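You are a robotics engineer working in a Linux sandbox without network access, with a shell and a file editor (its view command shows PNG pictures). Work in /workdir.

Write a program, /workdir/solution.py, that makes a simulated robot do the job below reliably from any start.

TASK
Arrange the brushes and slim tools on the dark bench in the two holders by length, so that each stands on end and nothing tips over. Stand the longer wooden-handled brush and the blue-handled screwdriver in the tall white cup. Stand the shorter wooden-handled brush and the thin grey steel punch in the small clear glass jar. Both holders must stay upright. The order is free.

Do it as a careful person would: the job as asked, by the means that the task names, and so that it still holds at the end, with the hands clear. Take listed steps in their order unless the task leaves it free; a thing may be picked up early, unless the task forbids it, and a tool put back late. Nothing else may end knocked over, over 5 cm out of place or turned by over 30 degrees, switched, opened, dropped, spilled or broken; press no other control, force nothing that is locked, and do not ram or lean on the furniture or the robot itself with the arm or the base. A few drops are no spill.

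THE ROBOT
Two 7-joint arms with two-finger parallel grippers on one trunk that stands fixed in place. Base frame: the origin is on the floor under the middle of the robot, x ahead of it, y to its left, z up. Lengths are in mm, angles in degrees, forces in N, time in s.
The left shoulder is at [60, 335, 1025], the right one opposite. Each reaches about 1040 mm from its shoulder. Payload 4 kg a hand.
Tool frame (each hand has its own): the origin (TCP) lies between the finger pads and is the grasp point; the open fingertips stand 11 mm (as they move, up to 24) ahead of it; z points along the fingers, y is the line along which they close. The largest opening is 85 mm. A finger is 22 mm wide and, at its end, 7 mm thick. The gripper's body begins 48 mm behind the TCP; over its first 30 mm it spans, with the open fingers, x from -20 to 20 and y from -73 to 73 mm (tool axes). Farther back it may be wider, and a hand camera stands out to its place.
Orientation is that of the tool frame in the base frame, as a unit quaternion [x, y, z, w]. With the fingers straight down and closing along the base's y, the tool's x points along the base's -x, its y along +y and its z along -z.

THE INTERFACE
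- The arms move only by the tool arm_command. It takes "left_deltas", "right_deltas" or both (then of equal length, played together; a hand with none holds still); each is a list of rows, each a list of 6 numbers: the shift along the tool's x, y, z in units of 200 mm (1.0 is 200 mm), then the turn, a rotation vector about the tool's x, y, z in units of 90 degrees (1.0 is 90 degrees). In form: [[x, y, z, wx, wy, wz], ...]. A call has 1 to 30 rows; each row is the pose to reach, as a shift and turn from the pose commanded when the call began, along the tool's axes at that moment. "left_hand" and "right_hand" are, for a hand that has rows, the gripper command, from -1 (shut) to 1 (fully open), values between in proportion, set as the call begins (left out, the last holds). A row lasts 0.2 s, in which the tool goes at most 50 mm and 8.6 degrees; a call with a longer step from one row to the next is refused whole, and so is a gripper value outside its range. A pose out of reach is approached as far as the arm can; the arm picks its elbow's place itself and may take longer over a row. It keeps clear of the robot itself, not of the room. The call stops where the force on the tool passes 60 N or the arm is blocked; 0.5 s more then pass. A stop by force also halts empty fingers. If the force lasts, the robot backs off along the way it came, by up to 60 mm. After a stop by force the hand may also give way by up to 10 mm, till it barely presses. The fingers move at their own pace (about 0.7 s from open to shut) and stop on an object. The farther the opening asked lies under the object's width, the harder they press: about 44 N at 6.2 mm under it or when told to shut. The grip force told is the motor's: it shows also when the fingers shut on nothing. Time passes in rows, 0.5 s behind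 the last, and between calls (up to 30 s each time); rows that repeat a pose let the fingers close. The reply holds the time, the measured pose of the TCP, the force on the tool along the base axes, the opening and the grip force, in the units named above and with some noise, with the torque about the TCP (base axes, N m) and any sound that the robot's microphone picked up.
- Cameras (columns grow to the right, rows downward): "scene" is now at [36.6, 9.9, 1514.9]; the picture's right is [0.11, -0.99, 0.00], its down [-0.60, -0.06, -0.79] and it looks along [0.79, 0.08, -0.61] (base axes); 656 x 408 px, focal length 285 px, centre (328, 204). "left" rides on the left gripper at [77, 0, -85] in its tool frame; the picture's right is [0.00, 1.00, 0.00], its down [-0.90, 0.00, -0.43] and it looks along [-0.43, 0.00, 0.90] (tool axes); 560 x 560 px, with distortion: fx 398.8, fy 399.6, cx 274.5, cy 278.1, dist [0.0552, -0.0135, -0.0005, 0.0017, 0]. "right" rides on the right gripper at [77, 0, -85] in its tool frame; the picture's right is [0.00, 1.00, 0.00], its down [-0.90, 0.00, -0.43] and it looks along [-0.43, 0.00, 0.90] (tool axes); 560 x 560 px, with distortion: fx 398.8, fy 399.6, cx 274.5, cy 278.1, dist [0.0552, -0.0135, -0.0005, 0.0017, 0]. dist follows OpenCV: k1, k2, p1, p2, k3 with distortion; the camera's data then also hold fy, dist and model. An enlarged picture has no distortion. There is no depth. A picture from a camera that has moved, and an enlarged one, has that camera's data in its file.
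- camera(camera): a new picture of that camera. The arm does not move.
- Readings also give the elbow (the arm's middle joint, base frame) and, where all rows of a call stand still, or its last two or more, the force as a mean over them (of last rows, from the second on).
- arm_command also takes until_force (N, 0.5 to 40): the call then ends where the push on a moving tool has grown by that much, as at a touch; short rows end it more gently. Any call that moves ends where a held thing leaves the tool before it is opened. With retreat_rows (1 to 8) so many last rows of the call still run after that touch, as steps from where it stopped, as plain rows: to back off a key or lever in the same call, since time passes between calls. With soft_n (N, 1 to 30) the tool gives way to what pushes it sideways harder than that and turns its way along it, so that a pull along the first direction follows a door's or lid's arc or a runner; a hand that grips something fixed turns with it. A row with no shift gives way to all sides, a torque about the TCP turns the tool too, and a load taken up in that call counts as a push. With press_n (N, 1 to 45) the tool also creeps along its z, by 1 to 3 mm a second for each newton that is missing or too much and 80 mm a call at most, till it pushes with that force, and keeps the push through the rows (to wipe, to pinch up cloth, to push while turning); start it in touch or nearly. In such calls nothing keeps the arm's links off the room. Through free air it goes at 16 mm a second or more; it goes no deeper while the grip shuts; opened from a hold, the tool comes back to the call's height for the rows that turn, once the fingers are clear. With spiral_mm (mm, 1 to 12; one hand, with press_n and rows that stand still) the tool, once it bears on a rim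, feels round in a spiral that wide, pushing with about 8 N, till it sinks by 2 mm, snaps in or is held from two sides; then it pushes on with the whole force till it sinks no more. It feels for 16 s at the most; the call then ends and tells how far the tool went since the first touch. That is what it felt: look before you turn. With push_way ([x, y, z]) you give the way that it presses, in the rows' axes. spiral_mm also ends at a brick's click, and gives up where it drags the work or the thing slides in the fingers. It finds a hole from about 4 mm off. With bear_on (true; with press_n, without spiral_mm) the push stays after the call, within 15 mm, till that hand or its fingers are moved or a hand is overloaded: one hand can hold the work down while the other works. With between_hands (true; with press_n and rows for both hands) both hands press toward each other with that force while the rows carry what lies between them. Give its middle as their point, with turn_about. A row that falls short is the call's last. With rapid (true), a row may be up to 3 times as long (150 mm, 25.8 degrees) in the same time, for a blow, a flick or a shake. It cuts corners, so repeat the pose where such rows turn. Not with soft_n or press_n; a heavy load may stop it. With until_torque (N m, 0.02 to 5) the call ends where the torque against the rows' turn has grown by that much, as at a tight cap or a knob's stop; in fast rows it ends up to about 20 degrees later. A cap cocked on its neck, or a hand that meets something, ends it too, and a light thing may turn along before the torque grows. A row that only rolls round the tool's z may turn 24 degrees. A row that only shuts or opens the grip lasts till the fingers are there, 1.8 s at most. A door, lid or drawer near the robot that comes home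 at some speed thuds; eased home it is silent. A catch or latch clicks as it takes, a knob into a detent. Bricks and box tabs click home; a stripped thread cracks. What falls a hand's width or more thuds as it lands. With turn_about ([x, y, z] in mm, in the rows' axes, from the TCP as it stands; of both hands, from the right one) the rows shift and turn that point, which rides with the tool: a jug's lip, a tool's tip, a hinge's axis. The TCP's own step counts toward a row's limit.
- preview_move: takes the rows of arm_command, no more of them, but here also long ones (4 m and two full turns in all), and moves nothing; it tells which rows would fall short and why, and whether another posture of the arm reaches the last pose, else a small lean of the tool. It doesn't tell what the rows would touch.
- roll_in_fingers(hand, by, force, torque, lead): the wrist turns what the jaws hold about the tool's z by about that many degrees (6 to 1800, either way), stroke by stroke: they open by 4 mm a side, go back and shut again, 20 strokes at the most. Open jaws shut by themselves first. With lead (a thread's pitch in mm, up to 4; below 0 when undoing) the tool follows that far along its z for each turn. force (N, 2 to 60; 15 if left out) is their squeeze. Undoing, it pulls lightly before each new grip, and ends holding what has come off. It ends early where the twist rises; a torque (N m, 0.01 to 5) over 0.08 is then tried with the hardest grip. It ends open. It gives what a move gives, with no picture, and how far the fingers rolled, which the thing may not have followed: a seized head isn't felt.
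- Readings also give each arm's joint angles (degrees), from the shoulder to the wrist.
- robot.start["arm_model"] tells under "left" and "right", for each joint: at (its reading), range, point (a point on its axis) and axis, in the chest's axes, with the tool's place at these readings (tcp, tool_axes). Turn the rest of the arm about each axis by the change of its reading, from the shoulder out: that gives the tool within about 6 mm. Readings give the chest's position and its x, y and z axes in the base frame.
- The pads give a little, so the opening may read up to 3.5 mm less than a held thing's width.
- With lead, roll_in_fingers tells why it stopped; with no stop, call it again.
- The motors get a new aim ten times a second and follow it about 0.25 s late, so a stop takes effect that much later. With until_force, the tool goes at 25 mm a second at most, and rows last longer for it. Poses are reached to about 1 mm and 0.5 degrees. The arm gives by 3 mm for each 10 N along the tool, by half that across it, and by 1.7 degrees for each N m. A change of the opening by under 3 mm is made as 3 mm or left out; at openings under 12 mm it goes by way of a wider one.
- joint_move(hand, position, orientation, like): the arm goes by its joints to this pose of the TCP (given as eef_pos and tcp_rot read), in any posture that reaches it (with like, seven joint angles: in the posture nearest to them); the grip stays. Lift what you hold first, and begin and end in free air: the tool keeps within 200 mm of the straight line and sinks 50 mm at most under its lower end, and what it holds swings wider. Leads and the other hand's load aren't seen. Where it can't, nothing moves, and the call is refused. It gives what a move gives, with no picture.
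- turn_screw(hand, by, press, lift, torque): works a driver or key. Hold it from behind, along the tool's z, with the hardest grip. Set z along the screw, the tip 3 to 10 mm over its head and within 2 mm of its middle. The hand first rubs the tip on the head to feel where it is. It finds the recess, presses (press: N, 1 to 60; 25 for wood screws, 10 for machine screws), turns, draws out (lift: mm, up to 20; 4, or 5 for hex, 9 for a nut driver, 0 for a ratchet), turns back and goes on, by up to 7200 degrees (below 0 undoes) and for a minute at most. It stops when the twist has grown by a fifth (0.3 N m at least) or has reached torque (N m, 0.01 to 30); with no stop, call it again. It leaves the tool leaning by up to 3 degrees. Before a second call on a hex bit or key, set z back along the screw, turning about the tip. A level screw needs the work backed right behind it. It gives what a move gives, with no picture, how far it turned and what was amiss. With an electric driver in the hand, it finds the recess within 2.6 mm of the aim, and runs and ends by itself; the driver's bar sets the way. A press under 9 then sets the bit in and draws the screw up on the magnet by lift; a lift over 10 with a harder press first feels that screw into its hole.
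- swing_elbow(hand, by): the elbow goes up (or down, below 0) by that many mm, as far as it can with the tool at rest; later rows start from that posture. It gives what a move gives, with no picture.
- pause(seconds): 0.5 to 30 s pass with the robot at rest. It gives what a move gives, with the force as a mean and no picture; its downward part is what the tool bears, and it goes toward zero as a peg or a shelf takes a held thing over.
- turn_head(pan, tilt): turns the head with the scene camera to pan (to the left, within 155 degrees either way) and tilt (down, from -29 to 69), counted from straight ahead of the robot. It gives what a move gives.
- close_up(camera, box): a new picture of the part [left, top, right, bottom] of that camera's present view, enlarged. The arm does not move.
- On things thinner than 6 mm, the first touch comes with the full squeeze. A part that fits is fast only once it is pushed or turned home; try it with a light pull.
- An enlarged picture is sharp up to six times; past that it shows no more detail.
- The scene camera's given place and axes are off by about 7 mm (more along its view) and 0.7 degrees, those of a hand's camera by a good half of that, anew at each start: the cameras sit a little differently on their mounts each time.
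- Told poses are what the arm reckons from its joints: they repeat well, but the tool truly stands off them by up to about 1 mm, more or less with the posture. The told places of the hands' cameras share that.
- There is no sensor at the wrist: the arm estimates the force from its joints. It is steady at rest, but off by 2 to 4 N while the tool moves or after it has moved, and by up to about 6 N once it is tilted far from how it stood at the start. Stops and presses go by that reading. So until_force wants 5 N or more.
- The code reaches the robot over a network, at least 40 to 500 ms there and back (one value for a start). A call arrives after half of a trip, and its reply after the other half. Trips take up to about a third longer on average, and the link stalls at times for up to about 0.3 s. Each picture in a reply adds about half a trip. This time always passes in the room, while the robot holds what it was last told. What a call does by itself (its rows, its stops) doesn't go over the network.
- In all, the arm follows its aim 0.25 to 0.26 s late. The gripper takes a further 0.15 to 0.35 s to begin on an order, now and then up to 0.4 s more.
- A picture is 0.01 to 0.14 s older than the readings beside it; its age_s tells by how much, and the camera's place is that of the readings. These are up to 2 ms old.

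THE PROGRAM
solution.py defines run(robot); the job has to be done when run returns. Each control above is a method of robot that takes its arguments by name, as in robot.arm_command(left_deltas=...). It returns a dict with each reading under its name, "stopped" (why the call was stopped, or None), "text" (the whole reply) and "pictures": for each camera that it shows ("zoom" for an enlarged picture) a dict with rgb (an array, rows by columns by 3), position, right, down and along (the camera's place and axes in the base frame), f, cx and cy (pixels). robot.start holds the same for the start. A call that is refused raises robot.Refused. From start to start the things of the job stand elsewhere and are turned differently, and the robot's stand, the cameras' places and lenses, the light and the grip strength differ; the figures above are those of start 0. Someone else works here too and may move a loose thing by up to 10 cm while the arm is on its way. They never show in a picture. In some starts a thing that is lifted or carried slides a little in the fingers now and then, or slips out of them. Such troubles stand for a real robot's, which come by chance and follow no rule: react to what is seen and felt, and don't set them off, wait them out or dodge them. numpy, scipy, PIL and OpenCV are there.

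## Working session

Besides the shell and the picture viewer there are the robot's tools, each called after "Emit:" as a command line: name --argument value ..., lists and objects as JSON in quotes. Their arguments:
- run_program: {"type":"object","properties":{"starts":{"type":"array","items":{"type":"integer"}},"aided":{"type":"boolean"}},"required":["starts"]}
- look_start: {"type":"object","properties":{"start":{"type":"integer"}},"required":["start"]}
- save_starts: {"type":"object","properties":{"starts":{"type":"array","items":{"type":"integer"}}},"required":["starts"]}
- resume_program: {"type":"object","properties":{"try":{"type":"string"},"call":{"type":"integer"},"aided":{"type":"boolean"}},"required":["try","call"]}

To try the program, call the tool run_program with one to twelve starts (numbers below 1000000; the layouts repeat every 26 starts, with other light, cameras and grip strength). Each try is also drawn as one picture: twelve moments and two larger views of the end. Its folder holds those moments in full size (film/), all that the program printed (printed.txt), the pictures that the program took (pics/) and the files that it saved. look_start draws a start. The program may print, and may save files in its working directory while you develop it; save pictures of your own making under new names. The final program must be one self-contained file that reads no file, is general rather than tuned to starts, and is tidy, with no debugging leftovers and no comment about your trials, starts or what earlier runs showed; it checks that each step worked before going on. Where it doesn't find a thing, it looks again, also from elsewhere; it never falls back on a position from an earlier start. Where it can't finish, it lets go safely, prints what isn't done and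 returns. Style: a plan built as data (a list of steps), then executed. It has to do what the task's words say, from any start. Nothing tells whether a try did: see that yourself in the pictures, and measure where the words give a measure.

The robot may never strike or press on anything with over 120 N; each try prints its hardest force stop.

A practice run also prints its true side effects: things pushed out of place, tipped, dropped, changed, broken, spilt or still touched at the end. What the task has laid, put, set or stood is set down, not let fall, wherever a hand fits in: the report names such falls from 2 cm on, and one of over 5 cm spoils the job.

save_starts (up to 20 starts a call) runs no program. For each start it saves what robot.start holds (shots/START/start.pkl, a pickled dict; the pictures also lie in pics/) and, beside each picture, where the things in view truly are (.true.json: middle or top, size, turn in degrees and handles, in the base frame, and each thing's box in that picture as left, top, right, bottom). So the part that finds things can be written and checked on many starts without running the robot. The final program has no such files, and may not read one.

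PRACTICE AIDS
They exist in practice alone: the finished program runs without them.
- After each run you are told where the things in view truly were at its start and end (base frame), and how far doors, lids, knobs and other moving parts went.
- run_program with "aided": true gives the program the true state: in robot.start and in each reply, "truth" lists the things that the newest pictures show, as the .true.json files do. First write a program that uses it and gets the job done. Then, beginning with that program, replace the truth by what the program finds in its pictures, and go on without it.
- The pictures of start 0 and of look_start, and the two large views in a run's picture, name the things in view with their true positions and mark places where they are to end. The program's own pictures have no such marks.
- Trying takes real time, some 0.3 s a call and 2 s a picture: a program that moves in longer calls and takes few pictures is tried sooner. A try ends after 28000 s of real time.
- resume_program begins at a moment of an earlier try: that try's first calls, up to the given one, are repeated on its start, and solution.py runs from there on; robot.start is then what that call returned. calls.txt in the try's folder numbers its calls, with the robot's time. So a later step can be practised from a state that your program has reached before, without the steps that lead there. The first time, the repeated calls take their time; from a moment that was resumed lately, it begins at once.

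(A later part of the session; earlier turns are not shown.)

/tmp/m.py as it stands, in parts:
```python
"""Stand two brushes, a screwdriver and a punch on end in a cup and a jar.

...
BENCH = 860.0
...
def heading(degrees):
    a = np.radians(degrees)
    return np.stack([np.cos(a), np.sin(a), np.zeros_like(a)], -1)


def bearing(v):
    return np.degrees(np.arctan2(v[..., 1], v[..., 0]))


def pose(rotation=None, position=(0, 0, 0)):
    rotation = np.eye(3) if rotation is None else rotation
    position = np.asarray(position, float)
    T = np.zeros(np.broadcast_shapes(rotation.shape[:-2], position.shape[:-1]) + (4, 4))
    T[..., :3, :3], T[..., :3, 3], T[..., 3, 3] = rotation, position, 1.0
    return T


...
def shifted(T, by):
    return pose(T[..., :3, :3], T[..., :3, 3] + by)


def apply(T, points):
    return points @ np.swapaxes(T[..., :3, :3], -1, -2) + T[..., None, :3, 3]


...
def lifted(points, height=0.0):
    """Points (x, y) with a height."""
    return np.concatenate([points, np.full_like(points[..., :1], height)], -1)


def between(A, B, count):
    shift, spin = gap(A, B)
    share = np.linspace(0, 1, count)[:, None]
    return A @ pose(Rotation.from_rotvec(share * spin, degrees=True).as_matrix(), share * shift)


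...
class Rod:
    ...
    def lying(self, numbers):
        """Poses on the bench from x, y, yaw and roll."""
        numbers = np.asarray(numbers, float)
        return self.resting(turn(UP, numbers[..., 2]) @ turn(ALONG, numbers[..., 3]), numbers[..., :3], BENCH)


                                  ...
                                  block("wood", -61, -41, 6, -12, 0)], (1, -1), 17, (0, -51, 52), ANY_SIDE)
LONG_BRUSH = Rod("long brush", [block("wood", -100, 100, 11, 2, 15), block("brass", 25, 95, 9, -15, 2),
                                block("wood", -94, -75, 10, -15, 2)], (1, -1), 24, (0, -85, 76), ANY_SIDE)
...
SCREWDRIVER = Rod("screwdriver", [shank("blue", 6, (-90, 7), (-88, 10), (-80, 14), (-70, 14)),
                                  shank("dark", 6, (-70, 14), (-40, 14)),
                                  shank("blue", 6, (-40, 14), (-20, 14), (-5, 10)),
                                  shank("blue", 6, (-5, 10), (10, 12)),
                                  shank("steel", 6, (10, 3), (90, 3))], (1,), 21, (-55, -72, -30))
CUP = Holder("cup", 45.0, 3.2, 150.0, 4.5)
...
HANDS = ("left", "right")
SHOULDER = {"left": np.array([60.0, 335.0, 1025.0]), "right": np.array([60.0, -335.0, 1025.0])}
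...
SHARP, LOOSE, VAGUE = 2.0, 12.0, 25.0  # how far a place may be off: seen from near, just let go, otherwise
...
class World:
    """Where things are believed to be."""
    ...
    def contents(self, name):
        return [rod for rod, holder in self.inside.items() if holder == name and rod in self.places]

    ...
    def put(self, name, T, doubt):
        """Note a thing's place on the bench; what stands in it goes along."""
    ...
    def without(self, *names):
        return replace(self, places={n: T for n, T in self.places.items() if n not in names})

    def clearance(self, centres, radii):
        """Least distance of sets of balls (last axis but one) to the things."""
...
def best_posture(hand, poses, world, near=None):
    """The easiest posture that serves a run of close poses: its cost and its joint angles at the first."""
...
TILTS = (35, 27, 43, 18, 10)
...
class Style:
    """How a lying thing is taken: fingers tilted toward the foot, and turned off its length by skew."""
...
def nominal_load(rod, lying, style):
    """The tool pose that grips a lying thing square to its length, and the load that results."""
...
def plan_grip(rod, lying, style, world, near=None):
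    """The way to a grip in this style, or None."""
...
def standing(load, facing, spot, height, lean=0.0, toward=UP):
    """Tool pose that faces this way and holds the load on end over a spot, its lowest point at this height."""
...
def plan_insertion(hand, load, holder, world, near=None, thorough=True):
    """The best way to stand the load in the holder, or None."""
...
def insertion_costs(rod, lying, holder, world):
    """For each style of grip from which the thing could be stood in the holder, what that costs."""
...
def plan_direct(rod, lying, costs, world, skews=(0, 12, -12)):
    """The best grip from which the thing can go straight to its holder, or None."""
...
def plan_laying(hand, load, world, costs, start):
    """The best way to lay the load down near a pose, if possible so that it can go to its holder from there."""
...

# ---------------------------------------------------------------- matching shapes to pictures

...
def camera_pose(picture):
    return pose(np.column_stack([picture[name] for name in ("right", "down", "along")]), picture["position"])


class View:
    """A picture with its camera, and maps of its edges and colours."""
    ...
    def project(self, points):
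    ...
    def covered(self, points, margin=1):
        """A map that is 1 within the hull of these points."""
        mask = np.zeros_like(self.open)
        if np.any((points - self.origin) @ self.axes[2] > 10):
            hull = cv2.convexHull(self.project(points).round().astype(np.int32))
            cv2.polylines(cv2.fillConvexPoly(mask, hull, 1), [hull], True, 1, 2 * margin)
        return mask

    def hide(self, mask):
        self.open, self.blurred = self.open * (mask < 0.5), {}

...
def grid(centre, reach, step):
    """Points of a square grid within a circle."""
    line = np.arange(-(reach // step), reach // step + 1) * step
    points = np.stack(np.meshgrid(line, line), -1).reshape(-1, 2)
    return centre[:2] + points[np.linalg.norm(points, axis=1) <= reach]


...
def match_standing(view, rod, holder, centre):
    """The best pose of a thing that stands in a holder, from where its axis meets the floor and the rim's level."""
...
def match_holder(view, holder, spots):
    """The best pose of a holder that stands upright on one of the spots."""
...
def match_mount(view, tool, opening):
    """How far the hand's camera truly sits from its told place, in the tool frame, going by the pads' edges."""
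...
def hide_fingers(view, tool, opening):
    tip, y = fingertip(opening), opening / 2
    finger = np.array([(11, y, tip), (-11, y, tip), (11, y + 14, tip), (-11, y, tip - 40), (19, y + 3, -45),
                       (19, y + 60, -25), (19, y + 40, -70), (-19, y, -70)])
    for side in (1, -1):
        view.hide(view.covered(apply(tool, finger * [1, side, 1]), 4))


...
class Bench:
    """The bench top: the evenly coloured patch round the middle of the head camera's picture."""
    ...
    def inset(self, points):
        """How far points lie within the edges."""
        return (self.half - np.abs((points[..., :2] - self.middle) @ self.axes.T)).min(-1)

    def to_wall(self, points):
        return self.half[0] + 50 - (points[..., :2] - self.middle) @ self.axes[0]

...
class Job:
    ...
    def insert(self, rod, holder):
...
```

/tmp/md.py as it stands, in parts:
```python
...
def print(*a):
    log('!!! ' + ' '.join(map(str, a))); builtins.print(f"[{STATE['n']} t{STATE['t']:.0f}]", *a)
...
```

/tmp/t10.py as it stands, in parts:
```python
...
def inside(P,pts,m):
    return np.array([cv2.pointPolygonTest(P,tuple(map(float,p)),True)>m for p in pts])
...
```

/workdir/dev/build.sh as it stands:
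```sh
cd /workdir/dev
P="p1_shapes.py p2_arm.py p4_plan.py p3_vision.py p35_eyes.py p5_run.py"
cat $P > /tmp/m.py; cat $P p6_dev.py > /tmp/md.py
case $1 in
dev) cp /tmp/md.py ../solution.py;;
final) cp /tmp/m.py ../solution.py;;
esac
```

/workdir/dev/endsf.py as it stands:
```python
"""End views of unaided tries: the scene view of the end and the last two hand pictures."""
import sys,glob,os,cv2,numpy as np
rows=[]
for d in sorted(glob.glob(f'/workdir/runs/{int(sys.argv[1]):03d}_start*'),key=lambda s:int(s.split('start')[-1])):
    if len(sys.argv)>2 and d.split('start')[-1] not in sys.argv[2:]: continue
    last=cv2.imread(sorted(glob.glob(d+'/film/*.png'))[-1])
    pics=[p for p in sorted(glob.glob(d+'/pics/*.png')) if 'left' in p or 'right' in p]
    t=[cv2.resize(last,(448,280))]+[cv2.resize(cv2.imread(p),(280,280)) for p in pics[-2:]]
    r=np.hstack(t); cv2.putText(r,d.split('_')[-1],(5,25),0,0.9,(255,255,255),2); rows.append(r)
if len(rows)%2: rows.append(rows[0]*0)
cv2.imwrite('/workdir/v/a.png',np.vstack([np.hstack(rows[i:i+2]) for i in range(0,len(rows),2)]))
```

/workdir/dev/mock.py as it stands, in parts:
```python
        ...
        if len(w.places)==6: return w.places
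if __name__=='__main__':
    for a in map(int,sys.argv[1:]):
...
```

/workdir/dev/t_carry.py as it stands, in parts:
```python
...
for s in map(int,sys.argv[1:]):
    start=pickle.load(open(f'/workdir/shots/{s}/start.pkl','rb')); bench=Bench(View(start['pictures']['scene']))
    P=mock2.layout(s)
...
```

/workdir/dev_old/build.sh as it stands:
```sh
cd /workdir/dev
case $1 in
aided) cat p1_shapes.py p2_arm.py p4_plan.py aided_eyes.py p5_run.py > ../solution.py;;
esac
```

```bash
cd /workdir; sh dev/build.sh none; cat > dev/t_far.py <<'E'
import sys,json,glob,pickle,numpy as np,cv2
sys.path.insert(0,'/tmp'); sys.path.insert(0,'/workdir/dev')
from m import *
def pic(p):
    j=json.load(open(p[:-4]+'.json')); d={k:np.array(v) if isinstance(v,list) else v for k,v in j.items()}; d['rgb']=cv2.imread(p)[...,::-1].copy(); return d
def state(run,s,cup,sd):
    start=pickle.load(open(f'/workdir/shots/{s}/start.pkl','rb'))
    w=World(); w.bench=Bench(View(start['pictures']['scene']))
    pics=[p for p in sorted(glob.glob(f'/workdir/runs/{run:03d}_start{s}/pics/*.png')) if 'left' in p or 'right' in p]
    v=View(pic(pics[-2]))
    q,T=match_holder(v,CUP,grid(np.array(cup,float),20,1)); w.put('cup',T,SHARP)
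    v.hide(v.covered(apply(T,CUP.corners))-v.covered(apply(T,CUP.rim)))
    q2,B=match_standing(v,LONG_BRUSH,CUP,T[:3,3]); w.put('long brush',B,SHARP); w.inside['long brush']='cup'
    w.put('screwdriver',SCREWDRIVER.lying([*sd,0]),SHARP)
    print(s,'cup',q.round(2),T[:3,3].round(),'brush',round(q2,2),B[:3,3].round(),B[:3,0].round(2),B[:3,2].round(2))
    return w
if __name__=='__main__':
  W={}
  for s,cup,sd in ((24,(984,-248),(607,-252,158)),(25,(1010,-83),(585,281,108))):
    w=W[s]=state(32,s,cup,sd); lying=w.places['screwdriver']; centre=w.places['cup'][:3,3]
    print(' dist',{h:np.linalg.norm((centre-SHOULDER[h])[:2]).round() for h in HANDS},'wall',w.bench.to_wall(centre).round())
    print(' costs',insertion_costs(SCREWDRIVER,lying,CUP,w))
    for tilt in TILTS+(0,):
        load=nominal_load(SCREWDRIVER,lying,Style('right',1,tilt))[2]
        out=[]
        for f in (0,8,-8,16,-16,25,-25):
            facing=bearing(centre-SHOULDER['right'])+f
            hover,deep=standing(load,facing,centre,CUP.top+15),standing(load,facing,centre,BENCH+12.5)
            poses=[shifted(hover,-45*heading(facing))]+list(between(hover,deep,5))
            out.append(round(float(best_posture('right',poses,w.without('screwdriver'))[0]),1))
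        way=plan_insertion('right',load,CUP,w)
        print('  tilt',tilt,out,'hover',hover[:3,3].round(),'thorough:',way and (round(way.cost,1),round(way.slack,1)))
  pickle.dump(W,open('/tmp/far.pkl','wb'))
E
OMP_NUM_THREADS=1 python dev/t_far.py
```

```text
24 cup 0.37 [ 989. -251.  860.] brush 0.56 [1013. -256.  964.] [-0.1   0.03 -0.99] [-0.98  0.2   0.1 ]
 dist {'left': np.float64(1098.0), 'right': np.float64(933.0)} wall 93.0
 costs {Style(hand='right', foot=1, tilt=27, skew=0.0, hold=None): np.float64(1.2831342650833362), Style(hand='right', foot=1, tilt=18, skew=0.0, hold=None): np.float64(1.2527656521885253), Style(hand='right', foot=1, tilt=10, skew=0.0, hold=None): np.float64(1.583735569183601)}
  tilt 35 [inf, inf, inf, inf, inf, inf, inf] hover [ 973. -245. 1196.] thorough: None
  tilt 27 [1.1, 0.9, 0.9, 1.3, 1.3, inf, inf] hover [ 973. -245. 1193.] thorough: (np.float64(0.9), np.float64(12.2))
  tilt 43 [inf, inf, inf, inf, inf, inf, inf] hover [ 974. -245. 1199.] thorough: None
  tilt 18 [1.1, 0.7, 0.7, 0.4, 0.4, 0.7, 0.7] hover [ 973. -245. 1189.] thorough: (np.float64(0.4), np.float64(11.2))
  tilt 10 [1.1, 0.6, 0.6, 0.4, 0.4, 0.3, 0.3] hover [ 974. -245. 1187.] thorough: (np.float64(0.3), np.float64(9.9))
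  tilt 0 [0.7, 0.5, 0.5, 0.3, 0.3, 0.3, 0.3] hover [ 975. -246. 1184.] thorough: (np.float64(0.4), np.float64(7.5))
25 cup 0.64 [1016.  -83.  860.] brush 0.6 [1046.  -69.  963.] [-0.11 -0.1  -0.99] [-0.88 -0.46  0.14]
 dist {'left': np.float64(1044.0), 'right': np.float64(989.0)} wall 109.0
 costs {Style(hand='right', foot=1, tilt=18, skew=0.0, hold=None): np.float64(2.6974109154554435), Style(hand='right', foot=1, tilt=10, skew=0.0, hold=None): np.float64(2.3077530173747878)}
  tilt 35 [inf, inf, inf, inf, inf, inf, inf] hover [1000.  -80. 1196.] thorough: None
  tilt 27 [inf, inf, inf, inf, inf, inf, inf] hover [1000.  -80. 1193.] thorough: None
  tilt 43 [inf, inf, inf, inf, inf, inf, inf] hover [1001.  -80. 1199.] thorough: None
  tilt 18 [1.8, inf, inf, inf, inf, inf, inf] hover [1000.  -80. 1189.] thorough: (np.float64(1.8), np.float64(13.4))
  tilt 10 [1.8, 1.1, 1.1, 1.1, 1.1, inf, inf] hover [1000.  -80. 1187.] thorough: (np.float64(1.1), np.float64(11.4))
  tilt 0 [1.5, 0.7, 0.7, 0.5, 0.5, 1.4, 1.4] hover [1002.  -81. 1184.] thorough: (np.float64(0.6), np.float64(7.6))
```

```bash
cd /workdir; cat > /tmp/far2.py <<'E'
import sys,pickle,time,numpy as np
sys.path.insert(0,'/tmp'); sys.path.insert(0,'/workdir/dev')
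from m import *
W=pickle.load(open('/tmp/far.pkl','rb'))
for s,w in W.items():
    bench=w.bench
    pts=bench.CORNER+bench.CELL*np.moveaxis(np.indices(bench.CELLS),0,-1); bench.bare=np.minimum(bench.inset(pts),w.clearance(lifted(pts,BENCH+10)[...,None,:],0))
    rod=SCREWDRIVER; lying=w.places['screwdriver']; costs=insertion_costs(rod,lying,CUP,w)
    print(s,'direct',plan_direct(rod,lying,costs,w))
    styles = itertools.product(HANDS, (1, -1), range(-30, 61, 15), range(-45, 46, 15), rod.holds)
    grips = list(filter(None, (plan_grip(rod, lying, Style(*values), w) for values in styles)))
    print(' relay grips',len(grips),Counter((g.style.hand,g.style.foot) for g in grips))
    def drawback(grip):
        style = grip.style
        return grip.cost + ((style.tilt - 20) / 35) ** 2 + (style.hold != rod.holds[0])
    for g in sorted(grips,key=drawback)[:8]:
        t=time.time(); L=plan_laying(g.style.hand,g.load,w,costs,lying)
        print('  ',g.style,round(drawback(g),2),L and (L.useful,round(L.cost,1),(L.at@g.load.grip)[:2,3].round(),bearing((L.at@g.load.grip)[:3,0]).round()),round(time.time()-t,1))
    # where is a direct grip possible?
    for y in range(400,-700,-100):
        row=[]
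        for x in (500,600,700,800,900):
            ok=[yaw for yaw in range(-180,180,30) if bench.inset(np.array([x,y]))>50 and plan_direct(rod,rod.lying([x,y,yaw,0]),costs,w,skews=(0,))]
            row.append(len(ok))
        print('   y',y,row)
E
OMP_NUM_THREADS=1 python /tmp/far2.py
```

```text
24 direct Grip(style=Style(hand='right', foot=1, tilt=10, skew=0, hold=None), high=array([[-9.13097848e-01,  3.74606593e-01, -1.61003787e-01,
         6.21817936e+02],
       [ 3.68915478e-01,  9.27183855e-01,  6.50497523e-02,
        -2.83642690e+02],
       [ 1.73648178e-01,  1.38777878e-17, -9.84807753e-01,
         1.01818882e+03],
       [ 0.00000000e+00,  0.00000000e+00,  0.00000000e+00,
         1.00000000e+00]]), near=array([[-9.13097848e-01,  3.74606593e-01, -1.61003787e-01,
         6.65635242e+02],
       [ 3.68915478e-01,  9.27183855e-01,  6.50497523e-02,
        -2.79637230e+02],
       [ 1.73648178e-01,  1.38777878e-17, -9.84807753e-01,
         9.28188815e+02],
       [ 0.00000000e+00,  0.00000000e+00,  0.00000000e+00,
         1.00000000e+00]]), at=array([[-9.13097848e-01,  3.74606593e-01, -1.61003787e-01,
         6.73602025e+02],
       [ 3.68915478e-01,  9.27183855e-01,  6.50497523e-02,
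        -2.78908965e+02],
       [ 1.73648178e-01,  1.38777878e-17, -9.84807753e-01,
         8.88188815e+02],
       [ 0.00000000e+00,  0.00000000e+00,  0.00000000e+00,
         1.00000000e+00]]), joints=array([ -1.61798567,  45.45350056, -12.65601045,  44.73438628,
         4.05198538,  99.22254301, 150.32708433]), opening=np.float64(46.0), load=Load(rod=Rod(name='screwdriver', parts=[Part(colour='blue', corners=array([[-9.00000000e+01,  7.00000000e+00,  0.00000000e+00],
       [-9.00000000e+01,  3.50000000e+00,  6.06217783e+00],
       [-9.00000000e+01, -3.50000000e+00,  6.06217783e+00],
       [-9.00000000e+01, -7.00000000e+00,  8.57252759e-16],
       [-9.00000000e+01, -3.50000000e+00, -6.06217783e+00],
       [-9.00000000e+01,  3.50000000e+00, -6.06217783e+00],
       [-8.80000000e+01,  1.00000000e+01,  0.00000000e+00],
       [-8.80000000e+01,  5.00000000e+00,  8.66025404e+00],
       [-8.80000000e+01, -5.00000000e+00,  8.66025404e+00],
       [-8.80000000e+01, -1.00000000e+01,  1.22464680e-15],
       [-8.80000000e+01, -5.00000000e+00, -8.66025404e+00],
       [-8.80000000e+01,  5.00000000e+00, -8.66025404e+00],
       [-8.00000000e+01,  1.40000000e+01,  0.00000000e+00],
       [-8.00000000e+01,  7.00000000e+00,  1.21243557e+01],
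       [-8.00000000e+01, -7.00000000e+00,  1.21243557e+01],
       [-8.00000000e+01, -1.40000000e+01,  1.71450552e-15],
       [-8.00000000e+01, -7.00000000e+00, -1.21243557e+01],
       [-8.00000000e+01,  7.00000000e+00, -1.21243557e+01],
       [-7.00000000e+01,  1.40000000e+01,  0.00000000e+00],
       [-7.00000000e+01,  7.00000000e+00,  1.21243557e+01],
       [-7.00000000e+01, -7.00000000e+00,  1.21243557e+01],
       [-7.00000000e+01, -1.40000000e+01,  1.71450552e-15],
       [-7.00000000e+01, -7.00000000e+00, -1.21243557e+01],
       [-7.00000000e+01,  7.00000000e+00, -1.21243557e+01]])), Part(colour='dark', corners=array([[-7.00000000e+01,  1.40000000e+01,  0.00000000e+00],
       [-7.00000000e+01,  7.00000000e+00,  1.21243557e+01],
       [-7.00000000e+01, -7.00000000e+00,  1.21243557e+01],
       [-7.00000000e+01, -1.40000000e+01,  1.71450552e-15],
       [-7.00000000e+01, -7.00000000e+00, -1.21243557e+01],
       [-7.00000000e+01,  7.00000000e+00, -1.21243557e+01],
       [-4.00000000e+01,  1.40000000e+01,  0.00000000e+00],
       [-4.00000000e+01,  7.00000000e+00,  1.21243557e+01],
       [-4.00000000e+01, -7.00000000e+00,  1.21243557e+01],
       [-4.00000000e+01, -1.40000000e+01,  1.71450552e-15],
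       [-4.00000000e+01, -7.00000000e+00, -1.21243557e+01],
       [-4.00000000e+01,  7.00000000e+00, -1.21243557e+01]])), Part(colour='blue', corners=array([[-4.00000000e+01,  1.40000000e+01,  0.00000000e+00],
       [-4.00000000e+01,  7.00000000e+00,  1.21243557e+01],
       [-4.00000000e+01, -7.00000000e+00,  1.21243557e+01],
       [-4.00000000e+01, -1.40000000e+01,  1.71450552e-15],
       [-4.00000000e+01, -7.00000000e+00, -1.21243557e+01],
       [-4.00000000e+01,  7.00000000e+00, -1.21243557e+01],
       [-2.00000000e+01,  1.40000000e+01,  0.00000000e+00],
       [-2.00000000e+01,  7.00000000e+00,  1.21243557e+01],
       [-2.00000000e+01, -7.00000000e+00,  1.21243557e+01],
       [-2.00000000e+01, -1.40000000e+01,  1.71450552e-15],
       [-2.00000000e+01, -7.00000000e+00, -1.21243557e+01],
       [-2.00000000e+01,  7.00000000e+00, -1.21243557e+01],
       [-5.00000000e+00,  1.00000000e+01,  0.00000000e+00],
       [-5.00000000e+00,  5.00000000e+00,  8.66025404e+00],
       [-5.00000000e+00, -5.00000000e+00,  8.66025404e+00],
       [-5.00000000e+00, -1.00000000e+01,  1.22464680e-15],
       [-5.00000000e+00, -5.00000000e+00, -8.66025404e+00],
       [-5.00000000e+00,  5.00000000e+00, -8.66025404e+00]])), Part(colour='blue', corners=array([[-5.00000000e+00,  1.00000000e+01,  0.00000000e+00],
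       [-5.00000000e+00,  5.00000000e+00,  8.66025404e+00],
       [-5.00000000e+00, -5.00000000e+00,  8.66025404e+00],
       [-5.00000000e+00, -1.00000000e+01,  1.22464680e-15],
       [-5.00000000e+00, -5.00000000e+00, -8.66025404e+00],
       [-5.00000000e+00,  5.00000000e+00, -8.66025404e+00],
       [ 1.00000000e+01,  1.20000000e+01,  0.00000000e+00],
       [ 1.00000000e+01,  6.00000000e+00,  1.03923048e+01],
       [ 1.00000000e+01, -6.00000000e+00,  1.03923048e+01],
       [ 1.00000000e+01, -1.20000000e+01,  1.46957616e-15],
       [ 1.00000000e+01, -6.00000000e+00, -1.03923048e+01],
       [ 1.00000000e+01,  6.00000000e+00, -1.03923048e+01]])), Part(colour='steel', corners=array([[ 1.00000000e+01,  3.00000000e+00,  0.00000000e+00],
       [ 1.00000000e+01,  1.50000000e+00,  2.59807621e+00],
       [ 1.00000000e+01, -1.50000000e+00,  2.59807621e+00],
       [ 1.00000000e+01, -3.00000000e+00,  3.67394040e-16],
       [ 1.00000000e+01, -1.50000000e+00, -2.59807621e+00],
       [ 1.00000000e+01,  1.50000000e+00, -2.59807621e+00],
       [ 9.00000000e+01,  3.00000000e+00,  0.00000000e+00],
       [ 9.00000000e+01,  1.50000000e+00,  2.59807621e+00],
       [ 9.00000000e+01, -1.50000000e+00,  2.59807621e+00],
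       [ 9.00000000e+01, -3.00000000e+00,  3.67394040e-16],
       [ 9.00000000e+01, -1.50000000e+00, -2.59807621e+00],
       [ 9.00000000e+01,  1.50000000e+00, -2.59807621e+00]]))], feet=(1,), grip_at=21, holds=(-55, -72, -30), rolls=(0,)), grip=array([[ 9.84807753e-01,  1.99397266e-17,  1.73648178e-01,
         6.79517350e+01],
       [ 6.32339851e-17, -1.00000000e+00,  1.26717782e-17,
        -7.10542736e-14],
       [ 1.73648178e-01, -7.17457775e-18, -9.84807753e-01,
         2.82940041e+01],
       [ 0.00000000e+00,  0.00000000e+00,  0.00000000e+00,
         1.00000000e+00]]), foot=1, station=np.float64(-69.0)), cost=np.float64(2.5712626117620774))
 relay grips 279 Counter({('right', -1): 131, ('right', 1): 93, ('left', -1): 44, ('left', 1): 11})
   Style(hand='right', foot=-1, tilt=15, skew=0, hold=-55) 0.2 (True, np.float64(2.6), array([ 574., -407.]), np.float64(90.0)) 0.3
   Style(hand='right', foot=-1, tilt=30, skew=0, hold=-55) 0.27 (True, np.float64(2.6), array([ 574., -407.]), np.float64(90.0)) 0.3
   Style(hand='right', foot=-1, tilt=0, skew=0, hold=-55) 0.54 (True, np.float64(2.6), array([ 673., -110.]), np.float64(90.0)) 0.2
   Style(hand='right', foot=1, tilt=0, skew=0, hold=-55) 0.6 (True, np.float64(2.6), array([ 673., -110.]), np.float64(90.0)) 0.2
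   Style(hand='left', foot=-1, tilt=45, skew=0, hold=-55) 0.8 (True, np.float64(2.5), array([ 673., -110.]), np.float64(90.0)) 0.4
   Style(hand='right', foot=-1, tilt=45, skew=0, hold=-55) 0.84 (True, np.float64(2.6), array([ 574., -407.]), np.float64(90.0)) 0.3
   Style(hand='right', foot=1, tilt=-15, skew=0, hold=-55) 1.18 (True, np.float64(2.6), array([ 574., -407.]), np.float64(90.0)) 0.3
   Style(hand='right', foot=-1, tilt=15, skew=-15, hold=-55) 1.2 (True, np.float64(2.6), array([ 574., -407.]), np.float64(90.0)) 0.3
   y 400 [0, 1, 0, 0, 0]
   y 300 [0, 4, 2, 0, 0]
   y 200 [0, 4, 4, 1, 0]
   y 100 [0, 6, 5, 3, 0]
   y 0 [0, 8, 5, 4, 2]
   y -100 [0, 11, 6, 4, 2]
   y -200 [0, 12, 8, 5, 2]
   y -300 [0, 12, 8, 5, 3]
   y -400 [0, 12, 8, 5, 3]
   y -500 [0, 12, 8, 4, 3]
   y -600 [0, 9, 6, 4, 2]
25 direct None
 relay grips 312 Counter({('left', -1): 142, ('left', 1): 120, ('right', 1): 37, ('right', -1): 13})
   Style(hand='left', foot=-1, tilt=15, skew=0, hold=-55) 0.2 (True, np.float64(3.5), array([567.,  73.]), np.float64(90.0)) 0.3
   Style(hand='left', foot=-1, tilt=30, skew=0, hold=-55) 0.23 (True, np.float64(3.5), array([567.,  73.]), np.float64(90.0)) 0.4
   Style(hand='left', foot=1, tilt=15, skew=0, hold=-55) 0.38 (True, np.float64(3.7), array([567.,  73.]), np.float64(90.0)) 0.2
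   Style(hand='left', foot=1, tilt=0, skew=0, hold=-55) 0.51 (True, np.float64(3.6), array([567.,  73.]), np.float64(90.0)) 0.2
   Style(hand='left', foot=-1, tilt=0, skew=0, hold=-55) 0.51 (True, np.float64(3.6), array([567.,  73.]), np.float64(90.0)) 0.2
   Style(hand='left', foot=-1, tilt=45, skew=0, hold=-55) 0.67 (True, np.float64(3.5), array([567.,  73.]), np.float64(90.0)) 0.4
   Style(hand='left', foot=1, tilt=-15, skew=0, hold=-55) 1.18 (True, np.float64(3.5), array([567.,  73.]), np.float64(90.0)) 0.3
   Style(hand='left', foot=-1, tilt=15, skew=-15, hold=-55) 1.19 (True, np.float64(3.5), array([567.,  73.]), np.float64(90.0)) 0.3
   y 400 [0, 0, 0, 0, 0]
   y 300 [0, 2, 0, 0, 0]
   y 200 [0, 4, 2, 0, 0]
   y 100 [0, 6, 4, 1, 0]
   y 0 [0, 8, 5, 3, 0]
   y -100 [0, 11, 6, 4, 2]
   y -200 [0, 12, 8, 4, 2]
   y -300 [0, 12, 8, 5, 3]
   y -400 [0, 12, 8, 5, 3]
   y -500 [0, 12, 8, 4, 2]
   y -600 [0, 9, 6, 4, 0]
```

```bash
cd /workdir; cat > /tmp/far3.py <<'E'
import sys,pickle,glob,numpy as np,cv2
sys.path.insert(0,'/tmp'); sys.path.insert(0,'/workdir/dev')
from m import *
from t_far import pic
s=int(sys.argv[1]); cup={24:(984,-248),25:(1010,-83)}[s]; sd={24:(607,-252,158),25:(585,281,108)}[s]
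start=pickle.load(open(f'/workdir/shots/{s}/start.pkl','rb'))
T0=pose(Rotation.from_quat(start['right_tcp_rot']).as_matrix(),start['right_eef_pos']); p0=start['pictures']['right']
tic=np.linalg.inv(camera_pose(p0))@T0; mount=match_mount(View(p0),T0,85.); print('mount',mount)
pics=[p for p in sorted(glob.glob(f'/workdir/runs/032_start{s}/pics/*.png')) if 'left' in p or 'right' in p]
tiles=[]
for p in pics[-24:]:
    P=pic(p); d=np.linalg.norm(P['position'][:2]-cup)
    im=cv2.imread(p)
    if 'right' in p and d<450:
        tool=camera_pose(P)@tic; v=View(P,tool[:3,:3]@mount[1]); hide_fingers(v,tool,85.)
        q,T=match_holder(v,CUP,grid(np.array(cup,float),20,1))
        v.hide(v.covered(apply(T,CUP.corners))-v.covered(apply(T,CUP.rim)))
        q2,B=match_standing(v,LONG_BRUSH,CUP,T[:3,3])
        w=World(); w.bench=Bench(View(start['pictures']['scene'])); w.put('cup',T,SHARP); w.put('long brush',B,SHARP); w.inside['long brush']='cup'
        lying=SCREWDRIVER.lying([*sd,0]); w.put('screwdriver',lying,SHARP)
        costs=insertion_costs(SCREWDRIVER,lying,CUP,w)
        print(p[-13:],'cup',q.round(2),T[:2,3].round(),'brush',round(q2,2),B[:3,3].round(),B[:3,0].round(2),B[:3,2].round(2),{k.tilt:round(float(c),1) for k,c in costs.items()})
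        for part in LONG_BRUSH.parts: cv2.polylines(im,[cv2.convexHull(v.project(apply(B,part.corners)).round().astype(np.int32))],True,(0,255,0),1)
    cv2.putText(im,p[-13:-4],(5,35),0,1.3,(255,255,255),2); tiles.append(cv2.resize(im,(300,300)))
cv2.imwrite(f'/workdir/v/far{s}.png',np.vstack([np.hstack(tiles[i:i+6]) for i in range(0,24,6)]))
E
export OMP_NUM_THREADS=1; python /tmp/far3.py 24 > /tmp/f24.txt & python /tmp/far3.py 25 > /tmp/f25.txt; wait; cat /tmp/f24.txt /tmp/f25.txt
```

```text
mount (np.float64(0.7266739490304784), array([  4.01755882,  -2.49569769, -10.099472  ]))
204_right.png cup 0.0 [ 984. -268.] brush 0.0 [ 951. -281.  961.] [ 0.2  -0.19 -0.96] [ 0.94 -0.23  0.24] {}
211_right.png cup 0.0 [ 984. -268.] brush 0.0 [ 951. -281.  961.] [ 0.2  -0.19 -0.96] [ 0.94 -0.23  0.24] {}
218_right.png cup 0.74 [ 984. -248.] brush 0.1 [ 966. -255.  954.] [-0.52  0.04  0.85] [-0.08 -1.    0.01] {27: 4.3}
224_right.png cup 0.0 [ 984. -268.] brush 0.03 [1030. -286.  965.] [-0.15  0.04 -0.99] [ 0.94 -0.29 -0.15] {27: 1.1, 18: 1.2, 10: 1.6}
226_right.png cup 0.0 [ 984. -268.] brush 0.0 [ 975. -244.  965.] [-0.04 -0.1  -0.99] [ 0.96 -0.27 -0.01] {27: 2.0, 18: 1.6, 10: 1.8}
229_right.png cup 0.18 [ 981. -247.] brush 0.14 [1024. -259.  964.] [ 0.01 -0.01  1.  ] [-0.93  0.36  0.01] {27: 1.1, 18: 1.2, 10: 1.6}
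241_right.png cup 0.69 [ 985. -248.] brush 0.4 [ 986. -252.  965.] [-0.02 -0.05  1.  ] [ 0.99 -0.1   0.01] {}
242_right.png cup 0.69 [ 985. -249.] brush 0.41 [ 983. -252.  965.] [ 0.07 -0.05  1.  ] [ 0.99 -0.1  -0.07] {}
246_right.png cup 0.0 [ 984. -268.] brush 0.0 [ 951. -281.  961.] [ 0.2  -0.19 -0.96] [ 0.94 -0.23  0.24] {}
251_right.png cup 0.7 [ 984. -249.] brush 0.4 [ 987. -252.  965.] [-0.01 -0.05  1.  ] [ 1.   -0.09  0.  ] {}
255_right.png cup 0.0 [ 984. -268.] brush 0.0 [ 951. -281.  961.] [ 0.2  -0.19 -0.96] [ 0.94 -0.23  0.24] {}
259_right.png cup 0.69 [ 985. -248.] brush 0.41 [ 970. -252.  965.] [ 0.19 -0.05  0.98] [ 0.98 -0.1  -0.2 ] {}
264_right.png cup 0.0 [ 984. -268.] brush 0.0 [ 951. -281.  961.] [ 0.2  -0.19 -0.96] [ 0.94 -0.23  0.24] {}
268_right.png cup 0.69 [ 984. -248.] brush 0.4 [ 986. -252.  965.] [-0.01 -0.05  1.  ] [ 1.  -0.1  0. ] {}
272_right.png cup 0.0 [ 984. -268.] brush 0.0 [ 951. -281.  961.] [ 0.2  -0.19 -0.96] [ 0.94 -0.23  0.24] {}
277_right.png cup 0.71 [ 985. -248.] brush 0.4 [ 987. -252.  965.] [-0.01 -0.05  1.  ] [ 1.   -0.1   0.01] {}
281_right.png cup 0.0 [ 984. -268.] brush 0.0 [ 951. -281.  961.] [ 0.2  -0.19 -0.96] [ 0.94 -0.23  0.24] {}
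285_right.png cup 0.69 [ 984. -248.] brush 0.4 [ 972. -251.  965.] [ 0.17 -0.04  0.98] [ 0.98  0.01 -0.17] {}
290_right.png cup 0.0 [ 984. -268.] brush 0.0 [ 951. -281.  961.] [ 0.2  -0.19 -0.96] [ 0.94 -0.23  0.24] {}
294_right.png cup 0.71 [ 985. -249.] brush 0.41 [ 986. -252.  965.] [-0.02 -0.05  1.  ] [ 1.   -0.09  0.01] {}
298_right.png cup 0.0 [ 984. -268.] brush 0.0 [ 951. -281.  961.] [ 0.2  -0.19 -0.96] [ 0.94 -0.23  0.24] {}
303_right.png cup 0.7 [ 985. -249.] brush 0.4 [ 987. -252.  965.] [-0.   -0.05  1.  ] [ 1.  -0.1 -0. ] {}
304_right.png cup 0.71 [ 984. -249.] brush 0.4 [ 970. -251.  965.] [ 0.18 -0.05  0.98] [ 0.98  0.01 -0.18] {}
307_right.png cup 0.0 [ 984. -268.] brush 0.0 [ 951. -281.  961.] [ 0.2  -0.19 -0.96] [ 0.94 -0.23  0.24] {}
mount (np.float64(0.7017326610142322), array([-1.56254535, -1.85281734, -5.67457321]))
138_right.png cup 0.0 [1010. -103.] brush 0.0 [ 977. -116.  961.] [ 0.2  -0.19 -0.96] [ 0.94 -0.23  0.24] {}
145_right.png cup 0.0 [1010. -103.] brush 0.0 [ 977. -116.  961.] [ 0.2  -0.19 -0.96] [ 0.94 -0.23  0.24] {}
149_right.png cup 0.64 [1012.  -83.] brush 0.08 [1005. -112.  963.] [ 0.23 -0.01 -0.97] [0.57 0.82 0.12] {10: 4.7}
156_right.png cup 0.0 [1010. -103.] brush 0.0 [997. -79. 964.] [ 0.09 -0.1  -0.99] [ 0.96 -0.26  0.12] {18: 3.3, 10: 3.0}
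158_right.png cup 0.0 [1010. -103.] brush 0.0 [ 977. -116.  961.] [ 0.2  -0.19 -0.96] [ 0.94 -0.23  0.24] {}
161_right.png cup 0.0 [1019.  -70.] brush 0.02 [994. -68. 963.] [-0.09  0.34 -0.94] [ 0.62 -0.71 -0.32] {}
173_right.png cup 0.66 [1011.  -83.] brush 0.46 [990. -90. 965.] [0.05 0.08 1.  ] [ 0.97  0.24 -0.07] {}
174_right.png cup 0.65 [1011.  -83.] brush 0.46 [990. -89. 965.] [0.05 0.08 1.  ] [ 0.97  0.24 -0.06] {}
181_right.png cup 0.66 [1012.  -83.] brush 0.45 [991. -89. 965.] [0.05 0.08 1.  ] [ 0.97  0.23 -0.06] {}
191_right.png cup 0.64 [1012.  -83.] brush 0.46 [991. -89. 965.] [0.05 0.08 1.  ] [ 0.97  0.23 -0.07] {}
200_right.png cup 0.64 [1012.  -83.] brush 0.47 [990. -89. 965.] [0.05 0.08 1.  ] [ 0.97  0.23 -0.07] {}
209_right.png cup 0.64 [1012.  -83.] brush 0.45 [991. -89. 965.] [0.06 0.08 1.  ] [ 0.97  0.24 -0.08] {}
217_right.png cup 0.63 [1012.  -83.] brush 0.46 [991. -90. 965.] [0.05 0.08 1.  ] [ 0.97  0.23 -0.07] {}
227_right.png cup 0.65 [1012.  -83.] brush 0.46 [990. -90. 965.] [0.06 0.08 0.99] [ 0.97  0.24 -0.08] {}
237_right.png cup 0.66 [1012.  -83.] brush 0.67 [1039.  -70.  956.] [0.34 0.2  0.92] [-0.8  -0.45  0.39] {18: 2.4, 10: 2.2}
238_right.png cup 0.66 [1012.  -83.] brush 0.45 [991. -89. 965.] [0.05 0.08 1.  ] [ 0.97  0.23 -0.07] {}
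```

View /workdir/v/far24.png

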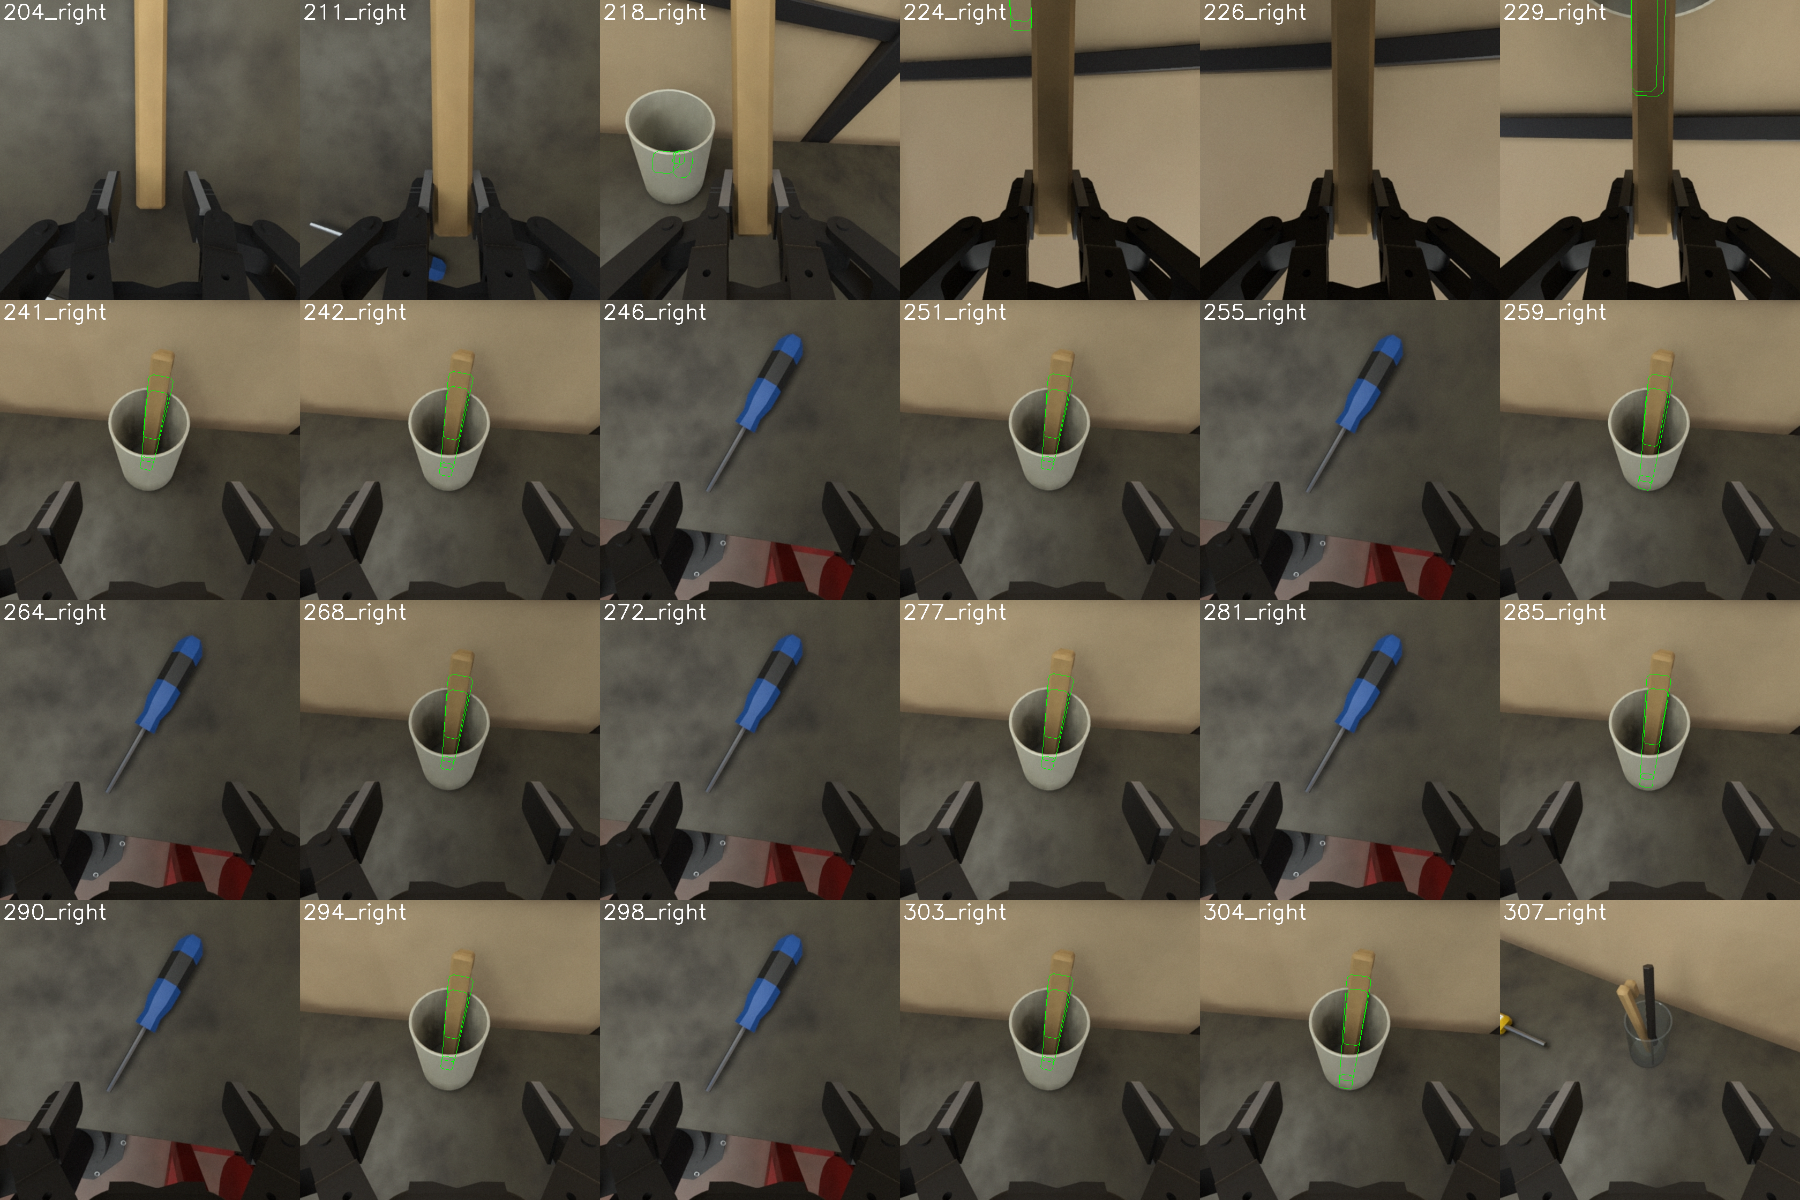

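```bash
cd /workdir
mkdir -p dev_old/v21; cp dev/p*.py dev_old/v21/; cat dev/p6_dev.py dev/rp.py; ls runs | tr '\n' ' '; ls runs/*/replies.pkl | wc -l
```

```text
# ================================================================ DEV ONLY
import pickle, time, traceback, builtins
NAMES = {'paste brush': 'short brush', 'brass brush': 'long brush', 'pin punch': 'punch', 'screwdriver': 'screwdriver', 'catch jar': 'jar', 'condensate cup': 'cup'}
LOG, REPLIES, TRUTH, STATE = [], [], {}, {'n': 0, 't': 0, 'pic': ''}
def log(text): LOG.append(text)
def print(*a):
    log('!!! ' + ' '.join(map(str, a))); builtins.print(f"[{STATE['n']} t{STATE['t']:.0f}]", *a)
def packed(reply):
    r = dict(reply)
    r['pictures'] = {k: dict(p, rgb=cv2.imencode('.png', p['rgb'])[1]) for k, p in reply.get('pictures', {}).items()}
    return r
class Proxy:
    def __init__(self, robot):
        self.robot, self.Refused, self.start = robot, robot.Refused, robot.start
        REPLIES.append(('start', {}, packed(robot.start))); self.note(robot.start)
    def note(self, reply):
        if 'truth' in reply and reply.get('pictures'):
            TRUTH.clear(); TRUTH.update({NAMES[t['name']]: t for t in reply['truth'] if t['name'] in NAMES})
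    def __getattr__(self, control):
        def call(**k):
            STATE['n'] += 1
            try:
                reply = getattr(self.robot, control)(**k)
            except self.Refused as e:
                REPLIES.append((control, k, str(e))); log(f"{STATE['n']} {control} REFUSED {e}"); raise
            REPLIES.append((control, k, packed(reply))); self.note(reply)
            STATE['t'] = reply.get('t', STATE['t'])
            h = k.get('hand') or ('left' if 'left_deltas' in k else 'right' if 'right_deltas' in k else None)
            if h:
                extra = [l for l in reply['text'].split('\n') if l and not l.startswith(('t:', 'left_', 'right_', 'chest', 'head', 'left joints', 'right joints'))]
                dq = f" dq{np.abs(np.array(k['like']) - reply[h + '_joint angles']).max():.0f}" if 'like' in k else f" rows{len(k[h + '_deltas'])}" if h + '_deltas' in k else ''
                log(f"{STATE['n']} t{reply['t']} {control[:5]} {h[0]} {np.array(reply[h + '_eef_pos']).tolist()} q{np.round(reply[h + '_joint angles']).astype(int).tolist()}{dq} w{reply[h + '_width']} F{np.array(reply[h + '_wrist_force']).tolist()} {extra or ''}")
            else:
                log(f"{STATE['n']} --- {control} {k}")
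            return reply
        return call
def off(name, T):
    t = TRUTH.get(name)
    if T is None: return 'none'
    s = f"{T[:3, 3].round(1).tolist()}"
    if name in RODS: s += f" yaw{bearing(T[:3, 0]):.0f} el{np.degrees(np.arcsin(np.clip(T[2, 0], -1, 1))):.0f} up{T[2, 2]:.1f}"
    if t:
        d = T[:3, 3] - t['centre']
        s += f" ERR{d[:2 if name in HOLDERS else 3].round(1).tolist()}" + (f" dyaw{wrapped(bearing(T[:3, 0]) - t['yaw']):.1f} tilt{t['tilt']}" if name in RODS else '')
    return s
def wrap(owner, name, after):
    f = owner[name] if isinstance(owner, dict) else getattr(owner, name)
    def g(*a, **k):
        t0 = time.process_time(); r = f(*a, **k); after(r, time.process_time() - t0, *a, **k); return r
    owner.__setitem__(name, g) if isinstance(owner, dict) else setattr(owner, name, g)
G = globals()
wrap(G, 'match_holder', lambda r, dt, v, h, s: r[0] > .15 and log(f"      {h.name} q{r[0]:.2f} {off(h.name, r[1])} {dt:.1f}s"))
wrap(G, 'match_lying', lambda r, dt, v, h, *a: r[0] > .15 and log(f"      {h.name} q{r[0]:.2f} {off(h.name, r[1])} {dt:.1f}s"))
wrap(G, 'match_standing', lambda r, dt, v, h, *a: log(f"      standing {h.name} q{r[0]:.2f} {off(h.name, r[1])} {dt:.1f}s"))
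wrap(G, 'match_held', lambda r, dt, v, tool, load: log(f"      held {load.rod.name} q{r[0]:.2f} {off(load.rod.name, tool @ r[1])} foot moved {(replace(load, grip=r[1]).foot_point() - load.foot_point()).round(1).tolist()} {dt:.1f}s"))
wrap(G, 'match_mount', lambda r, dt, *a: log(f"      mount q{r[0]:.2f} {r[1].round(1)}"))
wrap(G, 'plan_insertion', lambda r, dt, hand, load, holder, world, near=None, thorough=True: thorough and log(f"      insertion {r and (round(r.cost, 2), round(r.slack, 1))} {dt:.1f}s"))
wrap(Eyes, 'may_be_there', lambda r, dt, *a: log(f"      may_be_there {r}"))
for _name in 'withdraw survey locate confirm fetch insert lay take search'.split():
    def _w(_name=_name, f=getattr(Job, _name)):
        def g(self, *a):
            log(f"== {_name} " + ' '.join(getattr(x, 'name', None) or f"{getattr(x, 'style', x)} cost {getattr(x, 'cost', 0):.1f}" for x in a)); return f(self, *a)
        setattr(Job, _name, g)
    _w()
_run = run
def run(robot):
    t0 = time.process_time()
    try:
        _run(Proxy(robot))
    except Exception:
        log(traceback.format_exc()); builtins.print(traceback.format_exc())
    builtins.print('cpu', round(time.process_time() - t0), 'calls', STATE['n'], 'sim', STATE['t'])
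    open('trace.txt', 'w').write('\n'.join(LOG) + '\n')
    pickle.dump(REPLIES, open('replies.pkl', 'wb'))
"""Replay helper: views from a dev run's replies.pkl"""
import sys,pickle; sys.path.insert(0,'/tmp'); sys.path.insert(0,'/workdir/dev')
from m import *
NAMES={'paste brush':'short brush','brass brush':'long brush','pin punch':'punch','screwdriver':'screwdriver','catch jar':'jar','condensate cup':'cup'}
class Run:
    def __init__(s,name):
        s.R=pickle.load(open(f'/workdir/runs/{name}/replies.pkl','rb')); s.tic={}; s.mount={}
        st=s.R[0][2]
        for h in HANDS:
            p=s.pic(0,h); T=pose(Rotation.from_quat(st[h+'_tcp_rot']).as_matrix(),st[h+'_eef_pos'])
            s.tic[h]=np.linalg.inv(camera_pose(p))@T; s.mount[h]=match_mount(View(p),T,st[h+'_width'])[1]
    def pic(s,i,cam=None):
        P=s.R[i][2]['pictures']; p=P[cam] if cam else list(P.values())[0]
        return dict(p,rgb=cv2.imdecode(p['rgb'],1))
    def last(s,i,key):
        while isinstance(s.R[i][2],str) or key not in s.R[i][2]: i-=1
        return s.R[i][2][key]
    def view(s,i):
        h=s.R[i][1]['camera']; p=s.pic(i); tool=camera_pose(p)@s.tic[h]
        v=View(p,tool[:3,:3]@s.mount[h]); hide_fingers(v,tool,s.last(i,h+'_width')); v.rgb=p['rgb']; v.tool=tool
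        return v
    def truth(s,i): return {NAMES[t['name']]:t for t in s.R[i][2].get('truth',[]) if t['name'] in NAMES}
def draw(v,rod,T,im=None,colour=(255,0,0),k=2):
    im=cv2.resize(v.rgb,None,fx=k,fy=k,interpolation=cv2.INTER_CUBIC) if im is None else im
    pts,d=outline(v,rod,T)
    for x,y in (v.project(apply(T,pts))+.5)*k-.5: cv2.circle(im,(int(round(x)),int(round(y))),2,colour,-1)
    return im
002_start4 003_start4 004_start4 005_start1 006_start1 007_start1 008_start1 009_start1 010_start0 010_start10 010_start11 010_start4 010_start7 010_start8 011_start1 012_start0 012_start2 012_start3 012_start4 012_start5 012_start6 013_start6 014_start6 015_start6 016_start10 016_start11 016_start12 016_start6 016_start7 016_start8 016_start9 017_start26 017_start27 017_start28 017_start29 017_start30 017_start31 017_start32 017_start33 017_start34 017_start35 017_start36 017_start37 018_start26 018_start34 018_start38 018_start52 018_start53 018_start54 019_start55 019_start56 019_start57 019_start58 019_start59 019_start60 019_start61 019_start62 019_start63 019_start64 019_start78 019_start79 020_start104 020_start80 020_start81 020_start82 020_start83 020_start84 020_start85 020_start86 020_start87 020_start88 020_start89 020_start90 021_start84 022_start84 023_start87 023_start89 024_start87 024_start89 025_start87 025_start89 026_start105 026_start106 026_start107 026_start108 026_start109 026_start110 026_start111 026_start112 026_start113 026_start114 026_start115 026_start116 027_start13 027_start14 027_start15 027_start16 027_start17 027_start18 028_start13 029_start13 030_start13 031_start13 032_start19 032_start20 032_start21 032_start22 032_start23 032_start24 032_start25 76
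```

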